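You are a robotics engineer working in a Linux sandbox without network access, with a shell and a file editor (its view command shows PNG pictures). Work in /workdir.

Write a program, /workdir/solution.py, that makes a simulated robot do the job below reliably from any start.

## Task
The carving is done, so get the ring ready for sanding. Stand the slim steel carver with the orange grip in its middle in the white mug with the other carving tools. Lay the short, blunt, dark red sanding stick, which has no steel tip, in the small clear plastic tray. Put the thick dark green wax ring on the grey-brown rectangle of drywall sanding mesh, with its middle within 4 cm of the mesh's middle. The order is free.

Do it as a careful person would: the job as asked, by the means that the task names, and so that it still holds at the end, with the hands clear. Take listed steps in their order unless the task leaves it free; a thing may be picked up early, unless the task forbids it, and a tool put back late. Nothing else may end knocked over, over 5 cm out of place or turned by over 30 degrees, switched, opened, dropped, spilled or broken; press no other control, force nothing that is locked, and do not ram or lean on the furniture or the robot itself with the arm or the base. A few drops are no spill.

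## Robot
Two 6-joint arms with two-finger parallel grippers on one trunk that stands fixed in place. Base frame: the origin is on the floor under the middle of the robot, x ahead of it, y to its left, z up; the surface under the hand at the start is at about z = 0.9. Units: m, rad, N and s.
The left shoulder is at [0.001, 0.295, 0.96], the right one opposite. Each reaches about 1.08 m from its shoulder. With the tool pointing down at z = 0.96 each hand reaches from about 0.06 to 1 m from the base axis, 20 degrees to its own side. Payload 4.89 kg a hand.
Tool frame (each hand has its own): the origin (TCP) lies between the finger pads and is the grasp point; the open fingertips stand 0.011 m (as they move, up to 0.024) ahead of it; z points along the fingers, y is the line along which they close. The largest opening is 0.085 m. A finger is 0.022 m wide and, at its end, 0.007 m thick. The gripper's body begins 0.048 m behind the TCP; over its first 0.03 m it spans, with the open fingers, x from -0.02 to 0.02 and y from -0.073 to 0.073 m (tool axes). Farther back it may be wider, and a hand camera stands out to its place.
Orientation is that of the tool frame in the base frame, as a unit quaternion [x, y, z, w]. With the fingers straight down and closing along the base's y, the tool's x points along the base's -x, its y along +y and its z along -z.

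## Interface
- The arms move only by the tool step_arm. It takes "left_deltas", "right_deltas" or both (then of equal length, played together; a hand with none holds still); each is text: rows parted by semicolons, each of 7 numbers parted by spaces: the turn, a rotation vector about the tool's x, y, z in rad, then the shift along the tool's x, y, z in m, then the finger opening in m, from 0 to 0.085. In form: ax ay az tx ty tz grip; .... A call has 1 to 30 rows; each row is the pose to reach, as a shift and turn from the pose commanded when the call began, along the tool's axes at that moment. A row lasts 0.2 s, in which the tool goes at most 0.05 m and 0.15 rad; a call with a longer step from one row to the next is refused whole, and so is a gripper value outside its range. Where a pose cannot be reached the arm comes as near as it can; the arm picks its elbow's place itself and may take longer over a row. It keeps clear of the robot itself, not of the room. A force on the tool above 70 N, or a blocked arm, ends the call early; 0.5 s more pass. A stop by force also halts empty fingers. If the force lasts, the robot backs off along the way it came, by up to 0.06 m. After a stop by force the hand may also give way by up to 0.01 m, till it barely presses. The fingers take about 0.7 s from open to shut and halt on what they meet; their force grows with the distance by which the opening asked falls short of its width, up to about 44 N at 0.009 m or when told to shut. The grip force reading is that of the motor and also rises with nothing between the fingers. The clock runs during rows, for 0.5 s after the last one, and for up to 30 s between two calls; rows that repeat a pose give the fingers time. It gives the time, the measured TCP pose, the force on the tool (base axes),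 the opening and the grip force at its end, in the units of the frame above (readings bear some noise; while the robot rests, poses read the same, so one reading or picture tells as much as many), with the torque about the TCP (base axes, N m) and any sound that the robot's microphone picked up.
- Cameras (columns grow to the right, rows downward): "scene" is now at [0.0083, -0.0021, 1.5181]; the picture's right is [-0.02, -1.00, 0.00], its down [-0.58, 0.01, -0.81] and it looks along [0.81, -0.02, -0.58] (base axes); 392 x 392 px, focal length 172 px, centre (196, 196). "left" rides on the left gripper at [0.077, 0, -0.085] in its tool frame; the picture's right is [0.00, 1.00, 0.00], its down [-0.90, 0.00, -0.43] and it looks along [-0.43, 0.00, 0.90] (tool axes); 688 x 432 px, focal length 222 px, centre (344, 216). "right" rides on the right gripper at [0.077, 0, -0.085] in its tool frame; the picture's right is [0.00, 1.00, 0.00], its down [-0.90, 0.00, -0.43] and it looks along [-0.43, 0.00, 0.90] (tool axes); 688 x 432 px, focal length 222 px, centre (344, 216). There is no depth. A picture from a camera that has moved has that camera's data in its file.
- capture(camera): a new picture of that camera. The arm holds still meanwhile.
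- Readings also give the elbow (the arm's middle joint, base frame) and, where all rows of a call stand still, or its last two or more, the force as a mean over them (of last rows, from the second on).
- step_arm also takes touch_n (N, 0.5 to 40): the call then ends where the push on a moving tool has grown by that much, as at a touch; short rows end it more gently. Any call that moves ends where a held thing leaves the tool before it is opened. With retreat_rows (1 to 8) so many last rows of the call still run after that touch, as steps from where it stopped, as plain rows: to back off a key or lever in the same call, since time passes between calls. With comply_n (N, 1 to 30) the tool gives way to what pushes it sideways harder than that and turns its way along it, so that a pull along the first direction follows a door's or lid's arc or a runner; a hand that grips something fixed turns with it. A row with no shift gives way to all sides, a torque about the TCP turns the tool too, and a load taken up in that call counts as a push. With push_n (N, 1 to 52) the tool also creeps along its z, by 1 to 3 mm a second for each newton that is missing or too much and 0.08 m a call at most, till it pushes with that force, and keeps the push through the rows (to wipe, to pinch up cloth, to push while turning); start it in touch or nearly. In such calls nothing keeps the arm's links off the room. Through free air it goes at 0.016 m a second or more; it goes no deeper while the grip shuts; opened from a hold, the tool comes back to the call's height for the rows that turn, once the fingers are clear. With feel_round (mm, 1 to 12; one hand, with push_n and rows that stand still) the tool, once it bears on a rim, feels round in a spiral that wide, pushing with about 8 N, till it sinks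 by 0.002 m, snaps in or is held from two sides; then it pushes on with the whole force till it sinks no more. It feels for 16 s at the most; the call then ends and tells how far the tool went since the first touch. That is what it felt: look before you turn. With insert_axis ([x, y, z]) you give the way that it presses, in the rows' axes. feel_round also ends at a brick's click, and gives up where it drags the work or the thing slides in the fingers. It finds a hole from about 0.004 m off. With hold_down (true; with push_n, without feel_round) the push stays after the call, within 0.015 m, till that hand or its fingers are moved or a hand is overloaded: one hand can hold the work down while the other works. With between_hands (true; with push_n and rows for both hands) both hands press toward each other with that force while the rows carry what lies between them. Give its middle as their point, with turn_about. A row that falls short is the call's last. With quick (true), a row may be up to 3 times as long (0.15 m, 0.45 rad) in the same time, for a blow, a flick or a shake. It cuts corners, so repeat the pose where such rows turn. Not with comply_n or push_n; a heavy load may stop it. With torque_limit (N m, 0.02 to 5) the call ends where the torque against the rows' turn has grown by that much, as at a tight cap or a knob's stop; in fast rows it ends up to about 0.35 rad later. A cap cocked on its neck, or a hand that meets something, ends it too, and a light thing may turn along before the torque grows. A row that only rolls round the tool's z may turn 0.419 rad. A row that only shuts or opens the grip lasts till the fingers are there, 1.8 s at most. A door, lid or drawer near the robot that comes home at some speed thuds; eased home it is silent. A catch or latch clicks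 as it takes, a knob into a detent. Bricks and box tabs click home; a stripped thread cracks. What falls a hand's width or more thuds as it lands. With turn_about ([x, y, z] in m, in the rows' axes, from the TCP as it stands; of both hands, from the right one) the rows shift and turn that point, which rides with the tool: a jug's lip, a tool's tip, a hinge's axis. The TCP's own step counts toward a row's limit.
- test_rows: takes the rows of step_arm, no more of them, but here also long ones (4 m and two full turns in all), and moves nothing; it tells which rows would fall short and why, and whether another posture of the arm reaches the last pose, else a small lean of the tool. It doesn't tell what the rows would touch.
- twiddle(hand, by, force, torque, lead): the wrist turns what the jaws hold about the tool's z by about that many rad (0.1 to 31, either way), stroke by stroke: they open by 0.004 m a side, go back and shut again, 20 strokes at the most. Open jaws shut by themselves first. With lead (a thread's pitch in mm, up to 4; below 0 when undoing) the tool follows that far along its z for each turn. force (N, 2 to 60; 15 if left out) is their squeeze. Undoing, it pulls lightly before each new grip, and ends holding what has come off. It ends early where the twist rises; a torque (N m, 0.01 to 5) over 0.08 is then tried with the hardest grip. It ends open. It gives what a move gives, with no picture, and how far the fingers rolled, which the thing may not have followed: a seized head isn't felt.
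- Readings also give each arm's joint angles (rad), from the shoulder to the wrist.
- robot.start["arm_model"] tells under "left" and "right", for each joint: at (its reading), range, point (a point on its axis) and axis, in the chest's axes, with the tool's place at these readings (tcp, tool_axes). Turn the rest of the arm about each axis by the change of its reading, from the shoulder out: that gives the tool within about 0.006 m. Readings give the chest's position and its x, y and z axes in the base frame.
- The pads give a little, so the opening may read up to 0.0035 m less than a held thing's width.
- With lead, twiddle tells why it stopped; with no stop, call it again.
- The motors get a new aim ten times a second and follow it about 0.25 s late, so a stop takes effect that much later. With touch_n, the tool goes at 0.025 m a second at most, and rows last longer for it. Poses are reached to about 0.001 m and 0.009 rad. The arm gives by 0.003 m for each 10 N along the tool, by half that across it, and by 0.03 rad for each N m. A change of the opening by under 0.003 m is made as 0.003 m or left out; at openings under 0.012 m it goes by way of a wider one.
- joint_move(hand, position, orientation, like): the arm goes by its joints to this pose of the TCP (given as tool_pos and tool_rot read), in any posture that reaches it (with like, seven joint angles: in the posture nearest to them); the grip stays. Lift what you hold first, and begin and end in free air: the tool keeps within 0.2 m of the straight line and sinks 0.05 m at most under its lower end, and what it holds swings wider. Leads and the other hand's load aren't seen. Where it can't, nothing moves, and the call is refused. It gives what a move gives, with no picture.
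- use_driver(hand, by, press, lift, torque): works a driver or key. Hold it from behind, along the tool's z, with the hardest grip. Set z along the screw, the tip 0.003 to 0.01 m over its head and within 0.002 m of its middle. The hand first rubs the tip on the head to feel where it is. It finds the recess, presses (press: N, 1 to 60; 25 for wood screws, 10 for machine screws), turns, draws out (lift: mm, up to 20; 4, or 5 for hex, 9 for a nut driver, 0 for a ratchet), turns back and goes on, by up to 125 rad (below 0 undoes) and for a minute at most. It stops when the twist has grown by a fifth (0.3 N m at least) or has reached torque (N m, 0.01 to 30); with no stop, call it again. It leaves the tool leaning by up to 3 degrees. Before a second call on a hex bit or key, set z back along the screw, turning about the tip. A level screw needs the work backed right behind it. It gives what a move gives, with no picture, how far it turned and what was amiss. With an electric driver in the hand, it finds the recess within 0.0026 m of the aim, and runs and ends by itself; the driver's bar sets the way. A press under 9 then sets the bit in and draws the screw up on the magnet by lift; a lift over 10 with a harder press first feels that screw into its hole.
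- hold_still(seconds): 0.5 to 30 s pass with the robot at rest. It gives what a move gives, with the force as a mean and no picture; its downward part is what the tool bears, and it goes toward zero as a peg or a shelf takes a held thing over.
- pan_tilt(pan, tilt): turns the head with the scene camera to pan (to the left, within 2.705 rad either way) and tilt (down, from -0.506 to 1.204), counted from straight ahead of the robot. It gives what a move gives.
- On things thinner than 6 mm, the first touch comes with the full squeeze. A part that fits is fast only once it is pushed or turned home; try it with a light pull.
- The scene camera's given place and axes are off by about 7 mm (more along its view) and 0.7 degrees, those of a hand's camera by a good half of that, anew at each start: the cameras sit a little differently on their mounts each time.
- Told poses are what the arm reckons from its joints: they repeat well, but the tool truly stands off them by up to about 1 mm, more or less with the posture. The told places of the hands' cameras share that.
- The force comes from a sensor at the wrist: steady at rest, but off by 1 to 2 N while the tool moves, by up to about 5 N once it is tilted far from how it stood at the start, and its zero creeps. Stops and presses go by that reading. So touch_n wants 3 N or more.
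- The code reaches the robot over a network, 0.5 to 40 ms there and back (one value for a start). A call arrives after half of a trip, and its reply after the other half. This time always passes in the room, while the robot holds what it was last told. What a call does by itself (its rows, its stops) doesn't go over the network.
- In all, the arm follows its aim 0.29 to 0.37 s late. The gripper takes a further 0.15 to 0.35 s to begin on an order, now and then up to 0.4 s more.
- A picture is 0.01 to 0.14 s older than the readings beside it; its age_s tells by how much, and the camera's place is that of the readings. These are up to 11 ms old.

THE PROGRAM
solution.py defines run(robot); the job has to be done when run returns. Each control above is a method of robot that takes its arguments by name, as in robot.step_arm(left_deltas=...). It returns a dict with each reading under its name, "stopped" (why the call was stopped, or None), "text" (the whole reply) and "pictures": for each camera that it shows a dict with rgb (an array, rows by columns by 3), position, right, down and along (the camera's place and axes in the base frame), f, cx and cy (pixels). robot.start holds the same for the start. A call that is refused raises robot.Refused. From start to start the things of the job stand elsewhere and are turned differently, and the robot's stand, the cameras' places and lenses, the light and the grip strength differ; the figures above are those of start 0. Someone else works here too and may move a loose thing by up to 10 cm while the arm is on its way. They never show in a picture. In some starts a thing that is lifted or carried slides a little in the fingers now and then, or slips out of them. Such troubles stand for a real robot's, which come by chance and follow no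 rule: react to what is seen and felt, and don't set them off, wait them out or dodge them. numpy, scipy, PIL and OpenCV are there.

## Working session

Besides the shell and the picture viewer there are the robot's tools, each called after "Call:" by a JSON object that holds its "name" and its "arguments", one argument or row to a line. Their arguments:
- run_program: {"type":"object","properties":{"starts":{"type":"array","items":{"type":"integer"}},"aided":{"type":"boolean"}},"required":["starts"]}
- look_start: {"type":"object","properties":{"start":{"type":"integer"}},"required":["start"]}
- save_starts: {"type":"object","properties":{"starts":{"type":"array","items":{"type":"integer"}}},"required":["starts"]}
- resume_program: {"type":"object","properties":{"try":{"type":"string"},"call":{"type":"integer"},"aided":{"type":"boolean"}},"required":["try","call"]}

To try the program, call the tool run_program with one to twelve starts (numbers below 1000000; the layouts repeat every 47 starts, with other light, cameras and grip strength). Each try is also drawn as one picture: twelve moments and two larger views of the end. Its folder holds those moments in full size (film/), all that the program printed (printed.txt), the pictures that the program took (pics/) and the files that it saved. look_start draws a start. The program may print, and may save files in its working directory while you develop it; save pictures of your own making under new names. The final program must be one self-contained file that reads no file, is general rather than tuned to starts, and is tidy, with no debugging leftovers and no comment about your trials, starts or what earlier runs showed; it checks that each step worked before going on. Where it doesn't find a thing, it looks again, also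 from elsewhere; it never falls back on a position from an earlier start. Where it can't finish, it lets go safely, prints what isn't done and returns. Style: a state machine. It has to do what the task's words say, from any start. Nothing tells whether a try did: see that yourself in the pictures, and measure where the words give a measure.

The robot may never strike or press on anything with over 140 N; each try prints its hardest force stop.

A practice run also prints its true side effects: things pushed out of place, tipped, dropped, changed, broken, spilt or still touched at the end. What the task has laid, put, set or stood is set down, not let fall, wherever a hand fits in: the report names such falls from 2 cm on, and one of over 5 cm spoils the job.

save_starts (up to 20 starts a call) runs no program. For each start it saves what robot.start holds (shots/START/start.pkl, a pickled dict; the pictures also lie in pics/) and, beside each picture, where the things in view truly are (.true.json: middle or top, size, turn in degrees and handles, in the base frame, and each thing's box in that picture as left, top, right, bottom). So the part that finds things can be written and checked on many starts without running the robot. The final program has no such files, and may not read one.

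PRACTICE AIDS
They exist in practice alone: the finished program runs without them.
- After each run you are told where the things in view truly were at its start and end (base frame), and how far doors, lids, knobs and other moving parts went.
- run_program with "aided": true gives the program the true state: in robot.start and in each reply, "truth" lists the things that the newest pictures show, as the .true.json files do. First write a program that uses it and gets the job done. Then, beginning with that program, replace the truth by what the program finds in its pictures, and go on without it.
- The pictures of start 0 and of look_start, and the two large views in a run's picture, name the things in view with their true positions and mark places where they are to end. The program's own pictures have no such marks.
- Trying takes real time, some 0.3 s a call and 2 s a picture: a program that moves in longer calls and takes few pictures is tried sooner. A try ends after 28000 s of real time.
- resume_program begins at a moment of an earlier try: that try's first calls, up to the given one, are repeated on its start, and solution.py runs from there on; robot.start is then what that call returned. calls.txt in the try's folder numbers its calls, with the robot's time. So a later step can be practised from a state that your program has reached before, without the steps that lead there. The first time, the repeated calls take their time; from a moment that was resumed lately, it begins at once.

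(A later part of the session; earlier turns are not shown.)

Call:
{"name": "run_program", "arguments": {
  "starts": [14,28,39,19,35,43,1,5],
  "aided": true
}}

```text
start 14: the program ran to its end; ended at 144 s after 76 calls; force stops 0; side effects: none; picture: runs/008_start14/film.png
truly, at the start (base frame, m): spoon carver middle [0.61, -0.497, 0.904], turned -162.0 degrees; mug top [0.863, -0.325, 0.906], turned -135.0 degrees; sanding stick middle [0.869, 0.048, 0.908], turned -15.0 degrees; clear box top [1.087, -0.206, 0.904], turned -133.0 degrees; wax ring blank middle [1.032, 0.37, 0.902], turned -115.0 degrees; drywall sanding screen middle [0.799, -0.162, 0.9], its own corners [[0.828, -0.063, 0.9], [0.702, -0.198, 0.9], [0.77, -0.261, 0.9], [0.896, -0.127, 0.9]], 100% lying open; flat wax file middle [0.655, -0.54, 0.906], turned -133.0 degrees
truly, at the end (base frame, m): spoon carver middle [0.841, -0.309, 0.977], turned -162.0 degrees; mug top [0.863, -0.325, 0.906], turned -135.0 degrees; sanding stick middle [1.097, -0.216, 0.912], turned -37.0 degrees; clear box top [1.087, -0.205, 0.904], turned -133.0 degrees; wax ring blank middle [0.799, -0.162, 0.907], turned -149.0 degrees; drywall sanding screen middle [0.799, -0.162, 0.9], its own corners [[0.828, -0.063, 0.9], [0.702, -0.198, 0.9], [0.77, -0.261, 0.9], [0.896, -0.127, 0.9]], 100% lying open; flat wax file middle [0.655, -0.54, 0.906], turned -133.0 degrees; wax tablet middle [0.538, -0.679, 0.906], turned -127.0 degrees; round file middle [0.688, -0.564, 0.906], turned -134.0 degrees; wax stock drawer middle [0.581, -0.53, 0.777], slid to 0.0 (shut 0.0, open 0.34); wax ring blank middle [0.76, -0.442, 0.904], turned -135.0 degrees; bench brush middle [0.711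, -0.597, 0.909], turned -135.0 degrees; scale power button middle [0.443, -0.778, 0.919], slid to -0.0 (shut 0.0, open 0.002); wax ring blank middle [0.789, -0.484, 0.906], turned -135.0 degrees
truly, parts that move: thumb screw turns from 0 (shut) to 360 (open) degrees: 0 at the start, 0 to 0 on the way, 0 at the end; wax stock drawer slides from 0 (shut) to 340 (open) mm: 0 at the start, 0 to 0 on the way, 0 at the end; top stack drawer slides from 0 (shut) to 340 (open) mm: 0 at the start, 0 to 0 on the way, 0 at the end; vice screw turns from 0 (shut) to 3060 (open) degrees: 0 at the start, 0 to 0 on the way, 0 at the end; vice jaw slides from 0 (shut) to 34 (open) mm: 0 at the start, 0 to 0 on the way, 0 at the end; ball bur turns from 0 (shut) to 360 (open) degrees: 0 at the start, 0 to 0 on the way, 0 at the end; ball bur turns from 0 (shut) to 360 (open) degrees: 0 at the start, 0 to 0 on the way, 0 at the end; pencil drawer slides from 0 (shut) to 280 (open) mm: 0 at the start, 0 to 0 on the way, 0 at the end

start 28: the program ran to its end; ended at 142 s after 76 calls; force stops 0; side effects: none; picture: runs/008_start28/film.png
truly, at the start (base frame, m): spoon carver middle [0.445, -0.354, 0.904], turned -117.0 degrees; mug top [0.827, -0.29, 0.906], turned -135.0 degrees; sanding stick middle [0.718, -0.078, 0.908], turned 117.0 degrees; clear box top [1.068, -0.151, 0.904], turned -88.0 degrees; wax ring blank middle [0.997, 0.405, 0.902], turned -115.0 degrees; drywall sanding screen middle [0.764, -0.127, 0.9], its own corners [[0.792, -0.028, 0.9], [0.667, -0.163, 0.9], [0.735, -0.226, 0.9], [0.86, -0.092, 0.9]], 100% lying open; flat wax file middle [0.62, -0.505, 0.906], turned -133.0 degrees; wax ring blank middle [0.725,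 -0.406, 0.904], turned -135.0 degrees; round file middle [0.652, -0.528, 0.906], turned -134.0 degrees
truly, at the end (base frame, m): spoon carver middle [0.814, -0.274, 0.97], turned -177.0 degrees; mug top [0.827, -0.29, 0.906], turned -135.0 degrees; sanding stick middle [1.074, -0.155, 0.912], turned 159.0 degrees; clear box top [1.068, -0.151, 0.904], turned -88.0 degrees; wax ring blank middle [0.764, -0.127, 0.907], turned -157.0 degrees; drywall sanding screen middle [0.764, -0.127, 0.9], its own corners [[0.792, -0.028, 0.9], [0.667, -0.163, 0.9], [0.735, -0.226, 0.9], [0.86, -0.092, 0.9]], 100% lying open; flat wax file middle [0.62, -0.505, 0.906], turned -133.0 degrees; wax tablet middle [0.502, -0.643, 0.906], turned -127.0 degrees; round file middle [0.652, -0.528, 0.906], turned -134.0 degrees; bench brush middle [0.675, -0.562, 0.909], turned -135.0 degrees; wax ring blank middle [0.725, -0.406, 0.904], turned -135.0 degrees; wax stock drawer middle [0.546, -0.494, 0.777], slid to 0.0 (shut 0.0, open 0.34); scale power button middle [0.407, -0.742, 0.919], slid to -0.0 (shut 0.0, open 0.002); wax ring blank middle [0.753, -0.449, 0.906], turned -135.0 degrees; wax pen middle [0.691, -0.652, 0.92], turned -135.0 degrees; polish tin middle [0.516, -0.757, 0.908], turned -135.0 degrees
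truly, parts that move: thumb screw turns from 0 (shut) to 360 (open) degrees: 0 at the start, 0 to 0 on the way, 0 at the end; wax stock drawer slides from 0 (shut) to 340 (open) mm: 0 at the start, 0 to 0 on the way, 0 at the end; scale power button slides from 0 (shut) to 2 (open) mm: -0 at the start, -0 to -0 on the way, -0 at the end; top stack drawer slides from 0 (shut) to 340 (open) mm: 0 at the start, 0 to 0 on the way, 0 at the end; vice screw turns from 0 (shut) to 3060 (open) degrees: 0 at the start, 0 to 0 on the way, 0 at the end; vice jaw slides from 0 (shut) to 34 (open) mm: 0 at the start, 0 to 0 on the way, 0 at the end; ball bur turns from 0 (shut) to 360 (open) degrees: 0 at the start, 0 to 0 on the way, 0 at the end; second stack drawer slides from 0 (shut) to 340 (open) mm: 0 at the start, 0 to 0 on the way, 0 at the end

start 39: the program ran to its end; ended at 123 s after 74 calls; force stops 0; side effects: none; picture: runs/008_start39/film.png
truly, at the start (base frame, m): spoon carver middle [0.635, -0.344, 0.904], turned -33.0 degrees; mug top [0.827, -0.36, 0.906], turned -135.0 degrees; sanding stick middle [0.96, -0.12, 0.908], turned 58.0 degrees; clear box top [1.066, -0.23, 0.904], turned 92.0 degrees; wax ring blank middle [0.997, 0.335, 0.902], turned -115.0 degrees; drywall sanding screen middle [0.764, -0.198, 0.9], its own corners [[0.792, -0.099, 0.9], [0.667, -0.233, 0.9], [0.735, -0.297, 0.9], [0.86, -0.162, 0.9]], 100% lying open; wax carver middle [0.812, -0.354, 0.972], turned -116.0 degrees; flat wax file middle [0.62, -0.575, 0.906], turned -133.0 degrees; wax carver middle [0.818, -0.376, 0.972], turned -121.0 degrees; wax ring blank middle [0.725, -0.477, 0.904], turned -135.0 degrees; wax carver middle [0.842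, -0.367, 0.972], turned -115.0 degrees; wax carver middle [0.837, -0.346, 0.973], turned -117.0 degrees; tool mug middle [0.814, -0.374, 0.948], turned -135.0 degrees
truly, at the end (base frame, m): mug top [0.827, -0.36, 0.906], turned -135.0 degrees; sanding stick middle [1.082, -0.23, 0.912], turned -3.0 degrees; clear box top [1.066, -0.23, 0.904], turned 92.0 degrees; wax ring blank middle [0.763, -0.198, 0.907], turned -167.0 degrees; drywall sanding screen middle [0.764, -0.198, 0.9], its own corners [[0.792, -0.099, 0.9], [0.667, -0.233, 0.9], [0.735, -0.297, 0.9], [0.86, -0.162, 0.9]], 100% lying open; flat wax file middle [0.62, -0.575, 0.906], turned -133.0 degrees; round file middle [0.652, -0.599, 0.906], turned -134.0 degrees; wax ring blank middle [0.725, -0.477, 0.904], turned -135.0 degrees; wax tablet middle [0.502, -0.714, 0.906], turned -127.0 degrees; wax stock drawer middle [0.546, -0.565, 0.777], slid to 0.0 (shut 0.0, open 0.34); bench brush middle [0.675, -0.633, 0.909], turned -135.0 degrees; wax ring blank middle [0.753, -0.52, 0.906], turned -135.0 degrees; tool mug middle [0.814, -0.374, 0.948], turned -135.0 degrees
truly, parts that move: thumb screw turns from 0 (shut) to 360 (open) degrees: 0 at the start, 0 to 0 on the way, 0 at the end; wax stock drawer slides from 0 (shut) to 340 (open) mm: 0 at the start, 0 to 0 on the way, 0 at the end; top stack drawer slides from 0 (shut) to 340 (open) mm: 0 at the start, 0 to 0 on the way, 0 at the end; vice screw turns from 0 (shut) to 3060 (open) degrees: 0 at the start, 0 to 0 on the way, 0 at the end; pencil drawer slides from 0 (shut) to 280 (open) mm: 0 at the start, 0 to 0 on the way, 0 at the end; vice jaw slides from 0 (shut) to 34 (open) mm: 0 at the start, 0 to 0 on the way, 0 at the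 end; ball bur turns from 0 (shut) to 360 (open) degrees: 0 at the start, 0 to 0 on the way, 0 at the end; small right drawer slides from 0 (shut) to 220 (open) mm: 0 at the start, 0 to 0 on the way, 0 at the end

start 19: the program ran to its end; ended at 131 s after 74 calls; force stops 0; side effects: none; picture: runs/008_start19/film.png
truly, at the start (base frame, m): spoon carver middle [0.554, -0.208, 0.904], turned -101.0 degrees; mug top [0.827, -0.29, 0.906], turned -135.0 degrees; sanding stick middle [0.916, -0.151, 0.908], turned -90.0 degrees; clear box top [1.008, -0.197, 0.904], turned -40.0 degrees; wax ring blank middle [0.997, 0.405, 0.902], turned -115.0 degrees; drywall sanding screen middle [0.764, -0.127, 0.9], its own corners [[0.792, -0.028, 0.9], [0.667, -0.163, 0.9], [0.735, -0.226, 0.9], [0.86, -0.092, 0.9]], 100% lying open; flat wax file middle [0.62, -0.505, 0.906], turned -133.0 degrees; wax carver middle [0.818, -0.306, 0.972], turned -121.0 degrees; wax ring blank middle [0.725, -0.406, 0.904], turned -135.0 degrees; wax carver middle [0.812, -0.283, 0.972], turned -116.0 degrees; wax carver middle [0.842, -0.296, 0.972], turned -115.0 degrees; wax carver middle [0.837, -0.276, 0.973], turned -117.0 degrees; tool mug middle [0.814, -0.303, 0.948], turned -135.0 degrees; round file middle [0.652, -0.528, 0.906], turned -134.0 degrees; wax ring blank middle [0.753, -0.449, 0.906], turned -135.0 degrees
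truly, at the end (base frame, m): mug top [0.827, -0.29, 0.906], turned -135.0 degrees; sanding stick middle [1.009, -0.197, 0.912], turned -118.0 degrees; clear box top [1.008, -0.197, 0.904], turned -40.0 degrees; wax ring blank middle [0.765, -0.126, 0.907], turned -157.0 degrees; drywall sanding screen middle [0.764, -0.127, 0.9], its own corners [[0.792, -0.028, 0.9], [0.667, -0.163, 0.9], [0.735, -0.226, 0.9], [0.86, -0.092, 0.9]], 100% lying open; flat wax file middle [0.62, -0.505, 0.906], turned -133.0 degrees; wax tablet middle [0.502, -0.643, 0.906], turned -127.0 degrees; round file middle [0.652, -0.528, 0.906], turned -134.0 degrees; bench brush middle [0.675, -0.562, 0.909], turned -135.0 degrees; wax ring blank middle [0.725, -0.406, 0.904], turned -135.0 degrees; wax stock drawer middle [0.546, -0.494, 0.777], slid to 0.0 (shut 0.0, open 0.34); scale power button middle [0.407, -0.742, 0.919], slid to -0.0 (shut 0.0, open 0.002); wax ring blank middle [0.753, -0.449, 0.906], turned -135.0 degrees; wax pen middle [0.691, -0.652, 0.92], turned -135.0 degrees; polish tin middle [0.516, -0.757, 0.908], turned -135.0 degrees; wax pen rest middle [0.68, -0.663, 0.911], turned -135.0 degrees
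truly, parts that move: thumb screw turns from 0 (shut) to 360 (open) degrees: 0 at the start, 0 to 0 on the way, 0 at the end; wax stock drawer slides from 0 (shut) to 340 (open) mm: 0 at the start, 0 to 0 on the way, 0 at the end; scale power button slides from 0 (shut) to 2 (open) mm: -0 at the start, -0 to -0 on the way, -0 at the end; top stack drawer slides from 0 (shut) to 340 (open) mm: 0 at the start, 0 to 0 on the way, 0 at the end; vice screw turns from 0 (shut) to 3060 (open) degrees: 0 at the start, 0 to 0 on the way, 0 at the end; vice jaw slides from 0 (shut) to 34 (open) mm: 0 at the start, 0 to 0 on the way, 0 at the end; ball bur turns from 0 (shut) to 360 (open) degrees: 0 at the start, 0 to 0 on the way, 0 at the end; ball bur turns from 0 (shut) to 360 (open) degrees: 0 at the start, 0 to 0 on the way, 0 at the end

start 35: the program ran to its end; ended at 138 s after 74 calls; force stops 0; side effects: none; picture: runs/008_start35/film.png
truly, at the start (base frame, m): spoon carver middle [0.678, -0.041, 0.904], turned 55.0 degrees; mug top [0.792, -0.254, 0.906], turned -135.0 degrees; sanding stick middle [0.893, -0.059, 0.908], turned 38.0 degrees; clear box top [0.979, -0.137, 0.904], turned -6.0 degrees; wax ring blank middle [0.961, 0.441, 0.902], turned -115.0 degrees; drywall sanding screen middle [0.728, -0.092, 0.9], its own corners [[0.757, 0.007, 0.9], [0.632, -0.127, 0.9], [0.7, -0.191, 0.9], [0.825, -0.056, 0.9]], 100% lying open; flat wax file middle [0.584, -0.469, 0.906], turned -133.0 degrees; wax carver middle [0.782, -0.27, 0.972], turned -121.0 degrees; wax carver middle [0.777, -0.248, 0.972], turned -116.0 degrees; wax ring blank middle [0.69, -0.371, 0.904], turned -135.0 degrees; wax carver middle [0.806,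 -0.261, 0.972], turned -115.0 degrees; wax carver middle [0.802, -0.24, 0.973], turned -117.0 degrees; tool mug middle [0.779, -0.268, 0.948], turned -135.0 degrees; round file middle [0.617, -0.493, 0.906], turned -134.0 degrees; wax ring blank middle [0.718, -0.414, 0.906], turned -135.0 degrees; bench brush middle [0.64, -0.527, 0.909], turned -135.0 degrees
truly, at the end (base frame, m): spoon carver middle [0.771, -0.239, 0.976], turned 8.0 degrees; mug top [0.792, -0.254, 0.906], turned -135.0 degrees; sanding stick middle [0.979, -0.136, 0.912], turned 84.0 degrees; clear box top [0.978, -0.137, 0.904], turned -6.0 degrees; wax ring blank middle [0.728, -0.092, 0.907], turned -137.0 degrees; drywall sanding screen middle [0.728, -0.092, 0.9], its own corners [[0.757, 0.007, 0.9], [0.632, -0.127, 0.9], [0.7, -0.191, 0.9], [0.825, -0.056, 0.9]], 100% lying open; flat wax file middle [0.584, -0.469, 0.906], turned -133.0 degrees; wax tablet middle [0.467, -0.608, 0.906], turned -127.0 degrees; round file middle [0.617, -0.493, 0.906], turned -134.0 degrees; bench brush middle [0.64, -0.527, 0.909], turned -135.0 degrees; wax ring blank middle [0.69, -0.371, 0.904], turned -135.0 degrees; wax stock drawer middle [0.511, -0.459, 0.777], slid to 0.0 (shut 0.0, open 0.34); wax ring blank middle [0.718, -0.414, 0.906], turned -135.0 degrees; scale power button middle [0.372, -0.707, 0.919], slid to -0.0 (shut 0.0, open 0.002); wax pen middle [0.656, -0.617, 0.92], turned -135.0 degrees; wax pen rest middle [0.645, -0.628, 0.911], turned -135.0 degrees
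truly, parts that move: thumb screw turns from 0 (shut) to 360 (open) degrees: 0 at the start, 0 to 0 on the way, 0 at the end; wax stock drawer slides from 0 (shut) to 340 (open) mm: 0 at the start, 0 to 0 on the way, 0 at the end; scale power button slides from 0 (shut) to 2 (open) mm: -0 at the start, -0 to -0 on the way, -0 at the end; top stack drawer slides from 0 (shut) to 340 (open) mm: 0 at the start, 0 to 0 on the way, 0 at the end; vice screw turns from 0 (shut) to 3060 (open) degrees: 0 at the start, 0 to 0 on the way, 0 at the end; vice jaw slides from 0 (shut) to 34 (open) mm: 0 at the start, 0 to 0 on the way, 0 at the end; ball bur turns from 0 (shut) to 360 (open) degrees: 0 at the start, 0 to 0 on the way, 0 at the end; pencil drawer slides from 0 (shut) to 280 (open) mm: 0 at the start, 0 to 0 on the way, 0 at the end

start 43: the program ran to its end; ended at 132 s after 74 calls; force stops 0; side effects: none; picture: runs/008_start43/film.png
truly, at the start (base frame, m): spoon carver middle [0.378, -0.431, 0.904], turned 33.0 degrees; mug top [0.757, -0.29, 0.906], turned -135.0 degrees; sanding stick middle [0.783, -0.184, 0.908], turned -52.0 degrees; clear box top [1.022, -0.149, 0.904], turned 105.0 degrees; wax ring blank middle [0.926, 0.405, 0.902], turned -115.0 degrees; drywall sanding screen middle [0.693, -0.127, 0.9], its own corners [[0.722, -0.028, 0.9], [0.596, -0.163, 0.9], [0.664, -0.226, 0.9], [0.79, -0.092, 0.9]], 100% lying open; wax carver middle [0.747, -0.306, 0.972], turned -121.0 degrees; wax carver middle [0.742, -0.284, 0.972], turned -116.0 degrees; wax ring blank middle [0.654, -0.407, 0.904], turned -135.0 degrees; wax carver middle [0.771, -0.296, 0.972], turned -115.0 degrees; flat wax file middle [0.549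, -0.505, 0.906], turned -133.0 degrees; wax carver middle [0.767, -0.276, 0.973], turned -117.0 degrees; tool mug middle [0.743, -0.303, 0.948], turned -135.0 degrees; wax ring blank middle [0.682, -0.449, 0.906], turned -135.0 degrees; round file middle [0.581, -0.528, 0.906], turned -134.0 degrees; bench brush middle [0.605, -0.562, 0.909], turned -135.0 degrees
truly, at the end (base frame, m): spoon carver middle [0.744, -0.275, 0.969], turned -179.0 degrees; mug top [0.757, -0.29, 0.906], turned -135.0 degrees; sanding stick middle [1.036, -0.145, 0.912], turned 13.0 degrees; clear box top [1.022, -0.149, 0.904], turned 105.0 degrees; wax ring blank middle [0.694, -0.127, 0.907], turned -143.0 degrees; drywall sanding screen middle [0.693, -0.127, 0.9], its own corners [[0.722, -0.028, 0.9], [0.596, -0.163, 0.9], [0.664, -0.226, 0.9], [0.79, -0.092, 0.9]], 100% lying open; flat wax file middle [0.549, -0.505, 0.906], turned -133.0 degrees; round file middle [0.581, -0.528, 0.906], turned -134.0 degrees; wax ring blank middle [0.654, -0.407, 0.904], turned -135.0 degrees; wax tablet middle [0.431, -0.643, 0.906], turned -127.0 degrees; bench brush middle [0.605, -0.562, 0.909], turned -135.0 degrees; wax ring blank middle [0.682, -0.449, 0.906], turned -135.0 degrees; wax stock drawer middle [0.475, -0.494, 0.777], slid to 0.0 (shut 0.0, open 0.34); wax pen middle [0.621, -0.652, 0.92], turned -135.0 degrees; wax carver middle [0.742, -0.284, 0.972], turned -115.0 degrees; wax pen rest middle [0.609, -0.664, 0.911], turned -135.0 degrees
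truly, parts that move: wax stock drawer slides from 0 (shut) to 340 (open) mm: 0 at the start, 0 to 0 on the way, 0 at the end; top stack drawer slides from 0 (shut) to 340 (open) mm: 0 at the start, 0 to 0 on the way, 0 at the end; vice screw turns from 0 (shut) to 3060 (open) degrees: 0 at the start, 0 to 0 on the way, 0 at the end; vice jaw slides from 0 (shut) to 34 (open) mm: 0 at the start, 0 to 0 on the way, 0 at the end; ball bur turns from 0 (shut) to 360 (open) degrees: 0 at the start, 0 to 0 on the way, 0 at the end; pencil drawer slides from 0 (shut) to 280 (open) mm: 0 at the start, 0 to 0 on the way, 0 at the end; scale power button slides from 0 (shut) to 2 (open) mm: -0 at the start, -0 to -0 on the way, -0 at the end; tare button slides from 0 (shut) to 2 (open) mm: -0 at the start, -0 to -0 on the way, -0 at the end

start 1: the program ran to its end; ended at 121 s after 74 calls; force stops 0; side effects: none; picture: runs/008_start1/film.png
truly, at the start (base frame, m): spoon carver middle [0.393, -0.5, 0.904], turned 91.0 degrees; mug top [0.757, -0.36, 0.906], turned -135.0 degrees; sanding stick middle [0.816, -0.079, 0.908], turned -108.0 degrees; clear box top [0.89, -0.176, 0.904], turned -89.0 degrees; wax ring blank middle [0.926, 0.335, 0.902], turned -115.0 degrees; drywall sanding screen middle [0.693, -0.198, 0.9], its own corners [[0.722, -0.099, 0.9], [0.596, -0.233, 0.9], [0.664, -0.297, 0.9], [0.79, -0.162, 0.9]], 100% lying open; flat wax file middle [0.549, -0.575, 0.906], turned -133.0 degrees; wax ring blank middle [0.654, -0.477, 0.904], turned -135.0 degrees; wax carver middle [0.747, -0.376, 0.972], turned -121.0 degrees; wax carver middle [0.742, -0.354, 0.972], turned -116.0 degrees; wax carver middle [0.771,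 -0.367, 0.972], turned -115.0 degrees; wax carver middle [0.767, -0.346, 0.973], turned -117.0 degrees; tool mug middle [0.744, -0.374, 0.948], turned -135.0 degrees; round file middle [0.582, -0.599, 0.906], turned -134.0 degrees; wax ring blank middle [0.682, -0.52, 0.906], turned -135.0 degrees; bench brush middle [0.605, -0.633, 0.909], turned -135.0 degrees
truly, at the end (base frame, m): spoon carver middle [0.742, -0.344, 0.97], turned -171.0 degrees; mug top [0.757, -0.36, 0.906], turned -135.0 degrees; sanding stick middle [0.89, -0.176, 0.912], turned -179.0 degrees; clear box top [0.89, -0.176, 0.904], turned -89.0 degrees; wax ring blank middle [0.694, -0.199, 0.907], turned 176.0 degrees; drywall sanding screen middle [0.693, -0.198, 0.9], its own corners [[0.722, -0.099, 0.9], [0.596, -0.233, 0.9], [0.664, -0.297, 0.9], [0.79, -0.162, 0.9]], 100% lying open; flat wax file middle [0.549, -0.575, 0.906], turned -133.0 degrees; wax ring blank middle [0.654, -0.477, 0.904], turned -135.0 degrees; round file middle [0.582, -0.599, 0.906], turned -134.0 degrees; wax ring blank middle [0.682, -0.52, 0.906], turned -135.0 degrees; wax carver middle [0.747, -0.376, 0.972], turned -121.0 degrees; bench brush middle [0.605, -0.633, 0.909], turned -135.0 degrees; wax carver middle [0.742, -0.355, 0.972], turned -115.0 degrees; tool mug middle [0.744, -0.374, 0.948], turned -135.0 degrees; wax carver middle [0.771, -0.367, 0.972], turned -115.0 degrees; wax tablet middle [0.431, -0.714, 0.906], turned -127.0 degrees
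truly, parts that move: thumb screw turns from 0 (shut) to 360 (open) degrees: 0 at the start, 0 to 0 on the way, 0 at the end; top stack drawer slides from 0 (shut) to 340 (open) mm: 0 at the start, 0 to 0 on the way, 0 at the end; vice screw turns from 0 (shut) to 3060 (open) degrees: 0 at the start, 0 to 0 on the way, 0 at the end; pencil drawer slides from 0 (shut) to 280 (open) mm: 0 at the start, 0 to 0 on the way, 0 at the end; vice jaw slides from 0 (shut) to 34 (open) mm: 0 at the start, 0 to 0 on the way, 0 at the end; ball bur turns from 0 (shut) to 360 (open) degrees: 0 at the start, 0 to 0 on the way, 0 at the end; small right drawer slides from 0 (shut) to 220 (open) mm: 0 at the start, 0 to 0 on the way, 0 at the end; tweezer leg turns from 0 (shut) to 5 (open) degrees: -0 at the start, -0 to -0 on the way, -0 at the end

start 5: the program ran to its end; ended at 125 s after 74 calls; force stops 0; side effects: none; picture: runs/008_start5/film.png
truly, at the start (base frame, m): spoon carver middle [0.428, -0.278, 0.904], turned 24.0 degrees; mug top [0.792, -0.254, 0.906], turned -135.0 degrees; sanding stick middle [0.683, 0.006, 0.908], turned 125.0 degrees; clear box top [0.936, -0.15, 0.904], turned -118.0 degrees; wax ring blank middle [0.961, 0.441, 0.902], turned -115.0 degrees; drywall sanding screen middle [0.728, -0.092, 0.9], its own corners [[0.757, 0.007, 0.9], [0.632, -0.127, 0.9], [0.7, -0.191, 0.9], [0.825, -0.056, 0.9]], 100% lying open; flat wax file middle [0.584, -0.469, 0.906], turned -133.0 degrees; wax ring blank middle [0.69, -0.371, 0.904], turned -135.0 degrees; wax carver middle [0.782, -0.27, 0.972], turned -121.0 degrees; round file middle [0.617, -0.493, 0.906], turned -134.0 degrees; wax carver middle [0.777, -0.248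, 0.972], turned -116.0 degrees; wax carver middle [0.806, -0.261, 0.972], turned -115.0 degrees; wax carver middle [0.802, -0.24, 0.973], turned -117.0 degrees; tool mug middle [0.779, -0.268, 0.948], turned -135.0 degrees; wax ring blank middle [0.718, -0.414, 0.906], turned -135.0 degrees; bench brush middle [0.64, -0.527, 0.909], turned -135.0 degrees
truly, at the end (base frame, m): spoon carver middle [0.778, -0.237, 0.971], turned -170.0 degrees; mug top [0.792, -0.254, 0.906], turned -135.0 degrees; sanding stick middle [0.936, -0.15, 0.912], turned -28.0 degrees; clear box top [0.936, -0.15, 0.904], turned -118.0 degrees; wax ring blank middle [0.727, -0.092, 0.907], turned -138.0 degrees; drywall sanding screen middle [0.728, -0.092, 0.9], its own corners [[0.757, 0.007, 0.9], [0.632, -0.127, 0.9], [0.7, -0.191, 0.9], [0.825, -0.056, 0.9]], 100% lying open; flat wax file middle [0.584, -0.469, 0.906], turned -133.0 degrees; wax tablet middle [0.467, -0.608, 0.906], turned -127.0 degrees; round file middle [0.617, -0.493, 0.906], turned -134.0 degrees; bench brush middle [0.64, -0.527, 0.909], turned -135.0 degrees; wax ring blank middle [0.69, -0.371, 0.904], turned -135.0 degrees; wax stock drawer middle [0.511, -0.459, 0.777], slid to 0.0 (shut 0.0, open 0.34); wax ring blank middle [0.718, -0.414, 0.906], turned -135.0 degrees; scale power button middle [0.372, -0.707, 0.919], slid to -0.0 (shut 0.0, open 0.002); wax pen middle [0.656, -0.617, 0.92], turned -135.0 degrees; wax pen rest middle [0.645, -0.628, 0.911], turned -135.0 degrees
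truly, parts that move: thumb screw turns from 0 (shut) to 360 (open) degrees: 0 at the start, 0 to 0 on the way, 0 at the end; wax stock drawer slides from 0 (shut) to 340 (open) mm: 0 at the start, 0 to 0 on the way, 0 at the end; scale power button slides from 0 (shut) to 2 (open) mm: -0 at the start, -0 to -0 on the way, -0 at the end; top stack drawer slides from 0 (shut) to 340 (open) mm: 0 at the start, 0 to 0 on the way, 0 at the end; vice screw turns from 0 (shut) to 3060 (open) degrees: 0 at the start, 0 to 0 on the way, 0 at the end; vice jaw slides from 0 (shut) to 34 (open) mm: 0 at the start, 0 to 0 on the way, 0 at the end; ball bur turns from 0 (shut) to 360 (open) degrees: 0 at the start, 0 to 0 on the way, 0 at the end; pencil drawer slides from 0 (shut) to 280 (open) mm: 0 at the start, 0 to 0 on the way, 0 at the end
```

```bash
cd /workdir; ls; ls dev runs; cat dev/p1_geom.py
```

```text
dev
pics
runs
shots
solution.py
start0
dev:
a.png
b.png
base.py
ed.py
fake.py
hook_log.py
hook_truth.py
kin.py
mont.py
moves.py
p1_geom.py
p2_vision.py
p3_motion.py
p4_job.py
probe1.py
probe2.py
summ.py
v1.py
v2.py
v3.py

runs:
004_start0
005_start0
006_start0
007_start12
007_start14
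007_start23
007_start24
007_start28
007_start3
007_start34
007_start9
008_start1
008_start14
008_start19
008_start28
008_start35
008_start39
008_start43
008_start5
"""Get a wax ring ready for sanding.

The sanding stick is laid in the clear tray, the orange carver is stood in the mug and the green
ring is put on the sanding mesh. Things are found by fitting their outlines to the hand cameras'
pictures. Grasps, views and routes are chosen with a model of the arms, clear of what was seen.
A state machine (class Job) runs the steps and checks each of them.

Poses are 4x4 matrices in the base frame; most functions also take stacks of them.
"""
from dataclasses import dataclass

import cv2
import numpy as np
from scipy import ndimage
from scipy.spatial import cKDTree
from scipy.spatial.transform import Rotation

BENCH_Z = 0.9
CEILING_Z, CEILING_FROM = 1.40, 0.78    # headroom kept for lamps and shelves, from this radius on
WIDE_OPEN = 0.085


# ------------------------------------------------------------------------------------ geometry

def shift(x=0.0, y=0.0, z=0.0):
    x, y, z = np.broadcast_arrays(x, y, z)
    pose = np.tile(np.eye(4), x.shape + (1, 1))
    pose[..., :3, 3] = np.stack([x, y, z], -1)
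    return pose


def turn(axis, angle):
    angle = np.asarray(angle, float)
    i, j = {"x": (1, 2), "y": (2, 0), "z": (0, 1)}[axis]
    pose = np.tile(np.eye(4), angle.shape + (1, 1))
    pose[..., i, i] = pose[..., j, j] = np.cos(angle)
    pose[..., j, i] = np.sin(angle)
    pose[..., i, j] = -np.sin(angle)
    return pose


def apply(pose, points):
    return points @ np.swapaxes(pose[..., :3, :3], -1, -2) + pose[..., None, :3, 3]


def place_of(pose):
    return pose[..., :3, 3]


def yaw_of(pose):
    return np.arctan2(pose[..., 1, 0], pose[..., 0, 0])


def apart(pose, other):
    """Level distance between two poses."""
    return np.linalg.norm(pose[..., :2, 3] - other[..., :2, 3], axis=-1)


def unit(vector):
    return vector / np.linalg.norm(vector, axis=-1, keepdims=True)


def grid(*axes):
    return [a.ravel() for a in np.meshgrid(*axes, indexing="ij")]


def box(length, width, bottom, top):
    return np.stack(grid([-length / 2, length / 2], [-width / 2, width / 2], [bottom, top]), -1)


def circle(radius, z, count=24):
    angle = np.linspace(0, 2 * np.pi, count, endpoint=False)
    return np.stack([radius * np.cos(angle), radius * np.sin(angle), np.full(count, z)], -1)


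FINGERS_DOWN = turn("y", np.pi)


# ----------------------------------------------------------------------------------- arm model
# Written for the right arm; the left one is its mirror image.

ARM_BASE = np.array([0.06, -0.42, 0.96])
UPPER_ARM, FOREARM, WRIST_SIDE, WRIST_LINK, HAND = 0.425, 0.392, 0.134, 0.1, 0.242
TOOL_MOUNT = turn("x", -np.pi / 2) @ turn("z", np.pi)
MIRROR = {"right": np.eye(4), "left": np.diag([1.0, -1.0, 1.0, 1.0])}
JOINT_MIN = np.array([-1.3, -1.2, 0.14, -0.6, 0.4, -3.02])
JOINT_MAX = np.array([1.0, 1.9, 2.52, 3.6, 2.7, 3.02])


def joints_for(hand, pose):
    """The six joint angles that give a tool pose; NaN where it is out of reach."""
    pose = MIRROR[hand] @ pose @ MIRROR[hand]
    wrist = place_of(pose) - HAND * pose[..., :3, 2] - ARM_BASE
    with np.errstate(invalid="ignore"):
        out = np.sqrt(wrist[..., 0] ** 2 + wrist[..., 1] ** 2 - WRIST_SIDE ** 2)
        pan = np.arctan2(wrist[..., 1], wrist[..., 0]) - np.arctan2(WRIST_SIDE, out)
        local = turn("z", -pan) @ pose
        swing = np.arccos(local[..., 1, 2])
        pitch = np.arctan2(-local[..., 0, 2], -local[..., 2, 2])
        x, z = out - WRIST_LINK * np.cos(pitch), wrist[..., 2] + WRIST_LINK * np.sin(pitch)
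        elbow = np.arccos((x * x + z * z - UPPER_ARM ** 2 - FOREARM ** 2)
                          / (2 * UPPER_ARM * FOREARM))
    lift = np.arctan2(x, z) - np.arctan2(FOREARM * np.sin(elbow),
                                         UPPER_ARM + FOREARM * np.cos(elbow))
    rest = turn("x", swing) @ turn("y", -pitch) @ local @ TOOL_MOUNT.T
    roll = np.arctan2(rest[..., 0, 2], rest[..., 0, 0])
    joints = np.stack([pan, lift, elbow, lift + elbow - pitch, swing, roll], -1)
    allowed = ((joints >= JOINT_MIN) & (joints <= JOINT_MAX)).all(-1, keepdims=True)
    return np.where(allowed, joints, np.nan)


def link_frames(hand, joints):
    """Poses of the forearm, the wrist link and the tool."""
    pan, lift, elbow, bend, swing, roll = np.moveaxis(joints, -1, 0)
    forearm = (shift(*ARM_BASE) @ turn("z", pan) @ turn("y", lift) @ shift(z=UPPER_ARM)
               @ turn("y", elbow))
    link = forearm @ shift(0, WRIST_SIDE, FOREARM) @ turn("y", -bend)
    tool = (link @ shift(WRIST_LINK) @ turn("x", -swing) @ turn("y", roll) @ shift(y=HAND)
            @ TOOL_MOUNT)
    return MIRROR[hand] @ forearm, MIRROR[hand] @ link, MIRROR[hand] @ tool @ MIRROR[hand]


def outward(hand, place):
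    """Level direction from an arm's base to a place."""
    return unit((place - MIRROR[hand][:3, :3] @ ARM_BASE) * [1, 1, 0])


def chain(start, end, radius, count):
    """A row of balls (x, y, z, radius)."""
    return np.linspace([*start, radius], [*end, radius], count)


FOREARM_BALLS = np.vstack([chain((0, 0.007, 0.15), (0, 0.007, FOREARM), 0.043, 9),
                           chain((0, -0.03, FOREARM), (0, 0.11, FOREARM), 0.044, 6)])
LINK_BALLS = chain((-0.035, 0, 0), (WRIST_LINK, 0, 0), 0.044, 6)


def fingertip_z(gap):
    """How far the fingertips stand ahead of the TCP at an opening."""
    return np.sqrt(0.0575 ** 2 - (gap / 2 - 0.0055) ** 2) - 0.033


def fingertips(gap):
    """Outer corners of the two fingertips, in the tool frame."""
    return box(0.022, gap + 0.015, fingertip_z(gap), fingertip_z(gap))[::2]


def finger_balls(gap):
    y, tip = gap / 2, fingertip_z(gap)
    one = [chain((x, y + 0.004, tip - 0.003), (x, y + 0.004, tip - 0.033), 0.004, 6)
           for x in (-0.0075, 0.0075)]
    one.append(chain((0, y + 0.007, tip - 0.012), (0, y + 0.009, tip - 0.036), 0.007, 4))
    one = np.vstack(one)
    return np.vstack([one, one * [1, -1, 1, 1]])


def hand_balls(gap):
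    y, tip = gap / 2, fingertip_z(gap)
    knuckle = (0, 0.055 + 0.08 * gap, -0.064 - 0.27 * gap)
    side = np.vstack([chain((0, y + 0.024, tip - 0.051), knuckle, 0.014, 4)]
                     + [chain((x, y + 0.008, tip - 0.045), (x, 0.013, -0.07), 0.011, 4)
                        for x in (-0.012, 0.012)])
    body = chain((0, 0, -0.1), (0, 0, -HAND - 0.025), 0.046, 7)
    camera = chain((-0.048, 0, -0.103), (0.082, 0, -0.098), 0.029, 5)
    return np.vstack([side, side * [1, -1, 1, 1], body, camera])


class Room:
    """What an arm has to keep clear of: the bench top, the headroom and a cloud of points."""

    def __init__(self, *clouds):
        self.tree = cKDTree(np.vstack([np.zeros((1, 3)), *clouds]))

    def _room(self, frame, balls, over_bench):
        centres = apply(frame, balls[..., :3])
        room = self.tree.query(centres, distance_upper_bound=balls[..., 3].max() + 0.07)[0]
        if over_bench:
            room = np.minimum(room, centres[..., 2] - BENCH_Z)
            inside = CEILING_FROM - np.hypot(centres[..., 0], centres[..., 1])
            room = np.minimum(room, np.maximum(CEILING_Z - centres[..., 2], inside) + 0.03)
        return (room - balls[..., 3]).min(-1)

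    def clearance(self, hand, joints, gap, load=None, landing=False):
        """Least free distance round the arm and its load (balls in the tool frame).

        The room round the arm's links counts by half, so that they get a wider berth. When
        landing, the fingers and the load may come down to the bench top.
        """
        forearm, link, tool = link_frames(hand, joints)
        rooms = [self._room(forearm, FOREARM_BALLS, True) / 2,
                 self._room(link, LINK_BALLS, True) / 2,
                 self._room(tool, hand_balls(gap), True),
                 self._room(tool, finger_balls(gap), not landing)]
        if load is not None:
            rooms.append(self._room(tool, load, not landing))
        return np.minimum(np.min(rooms, 0), 0.035)
```

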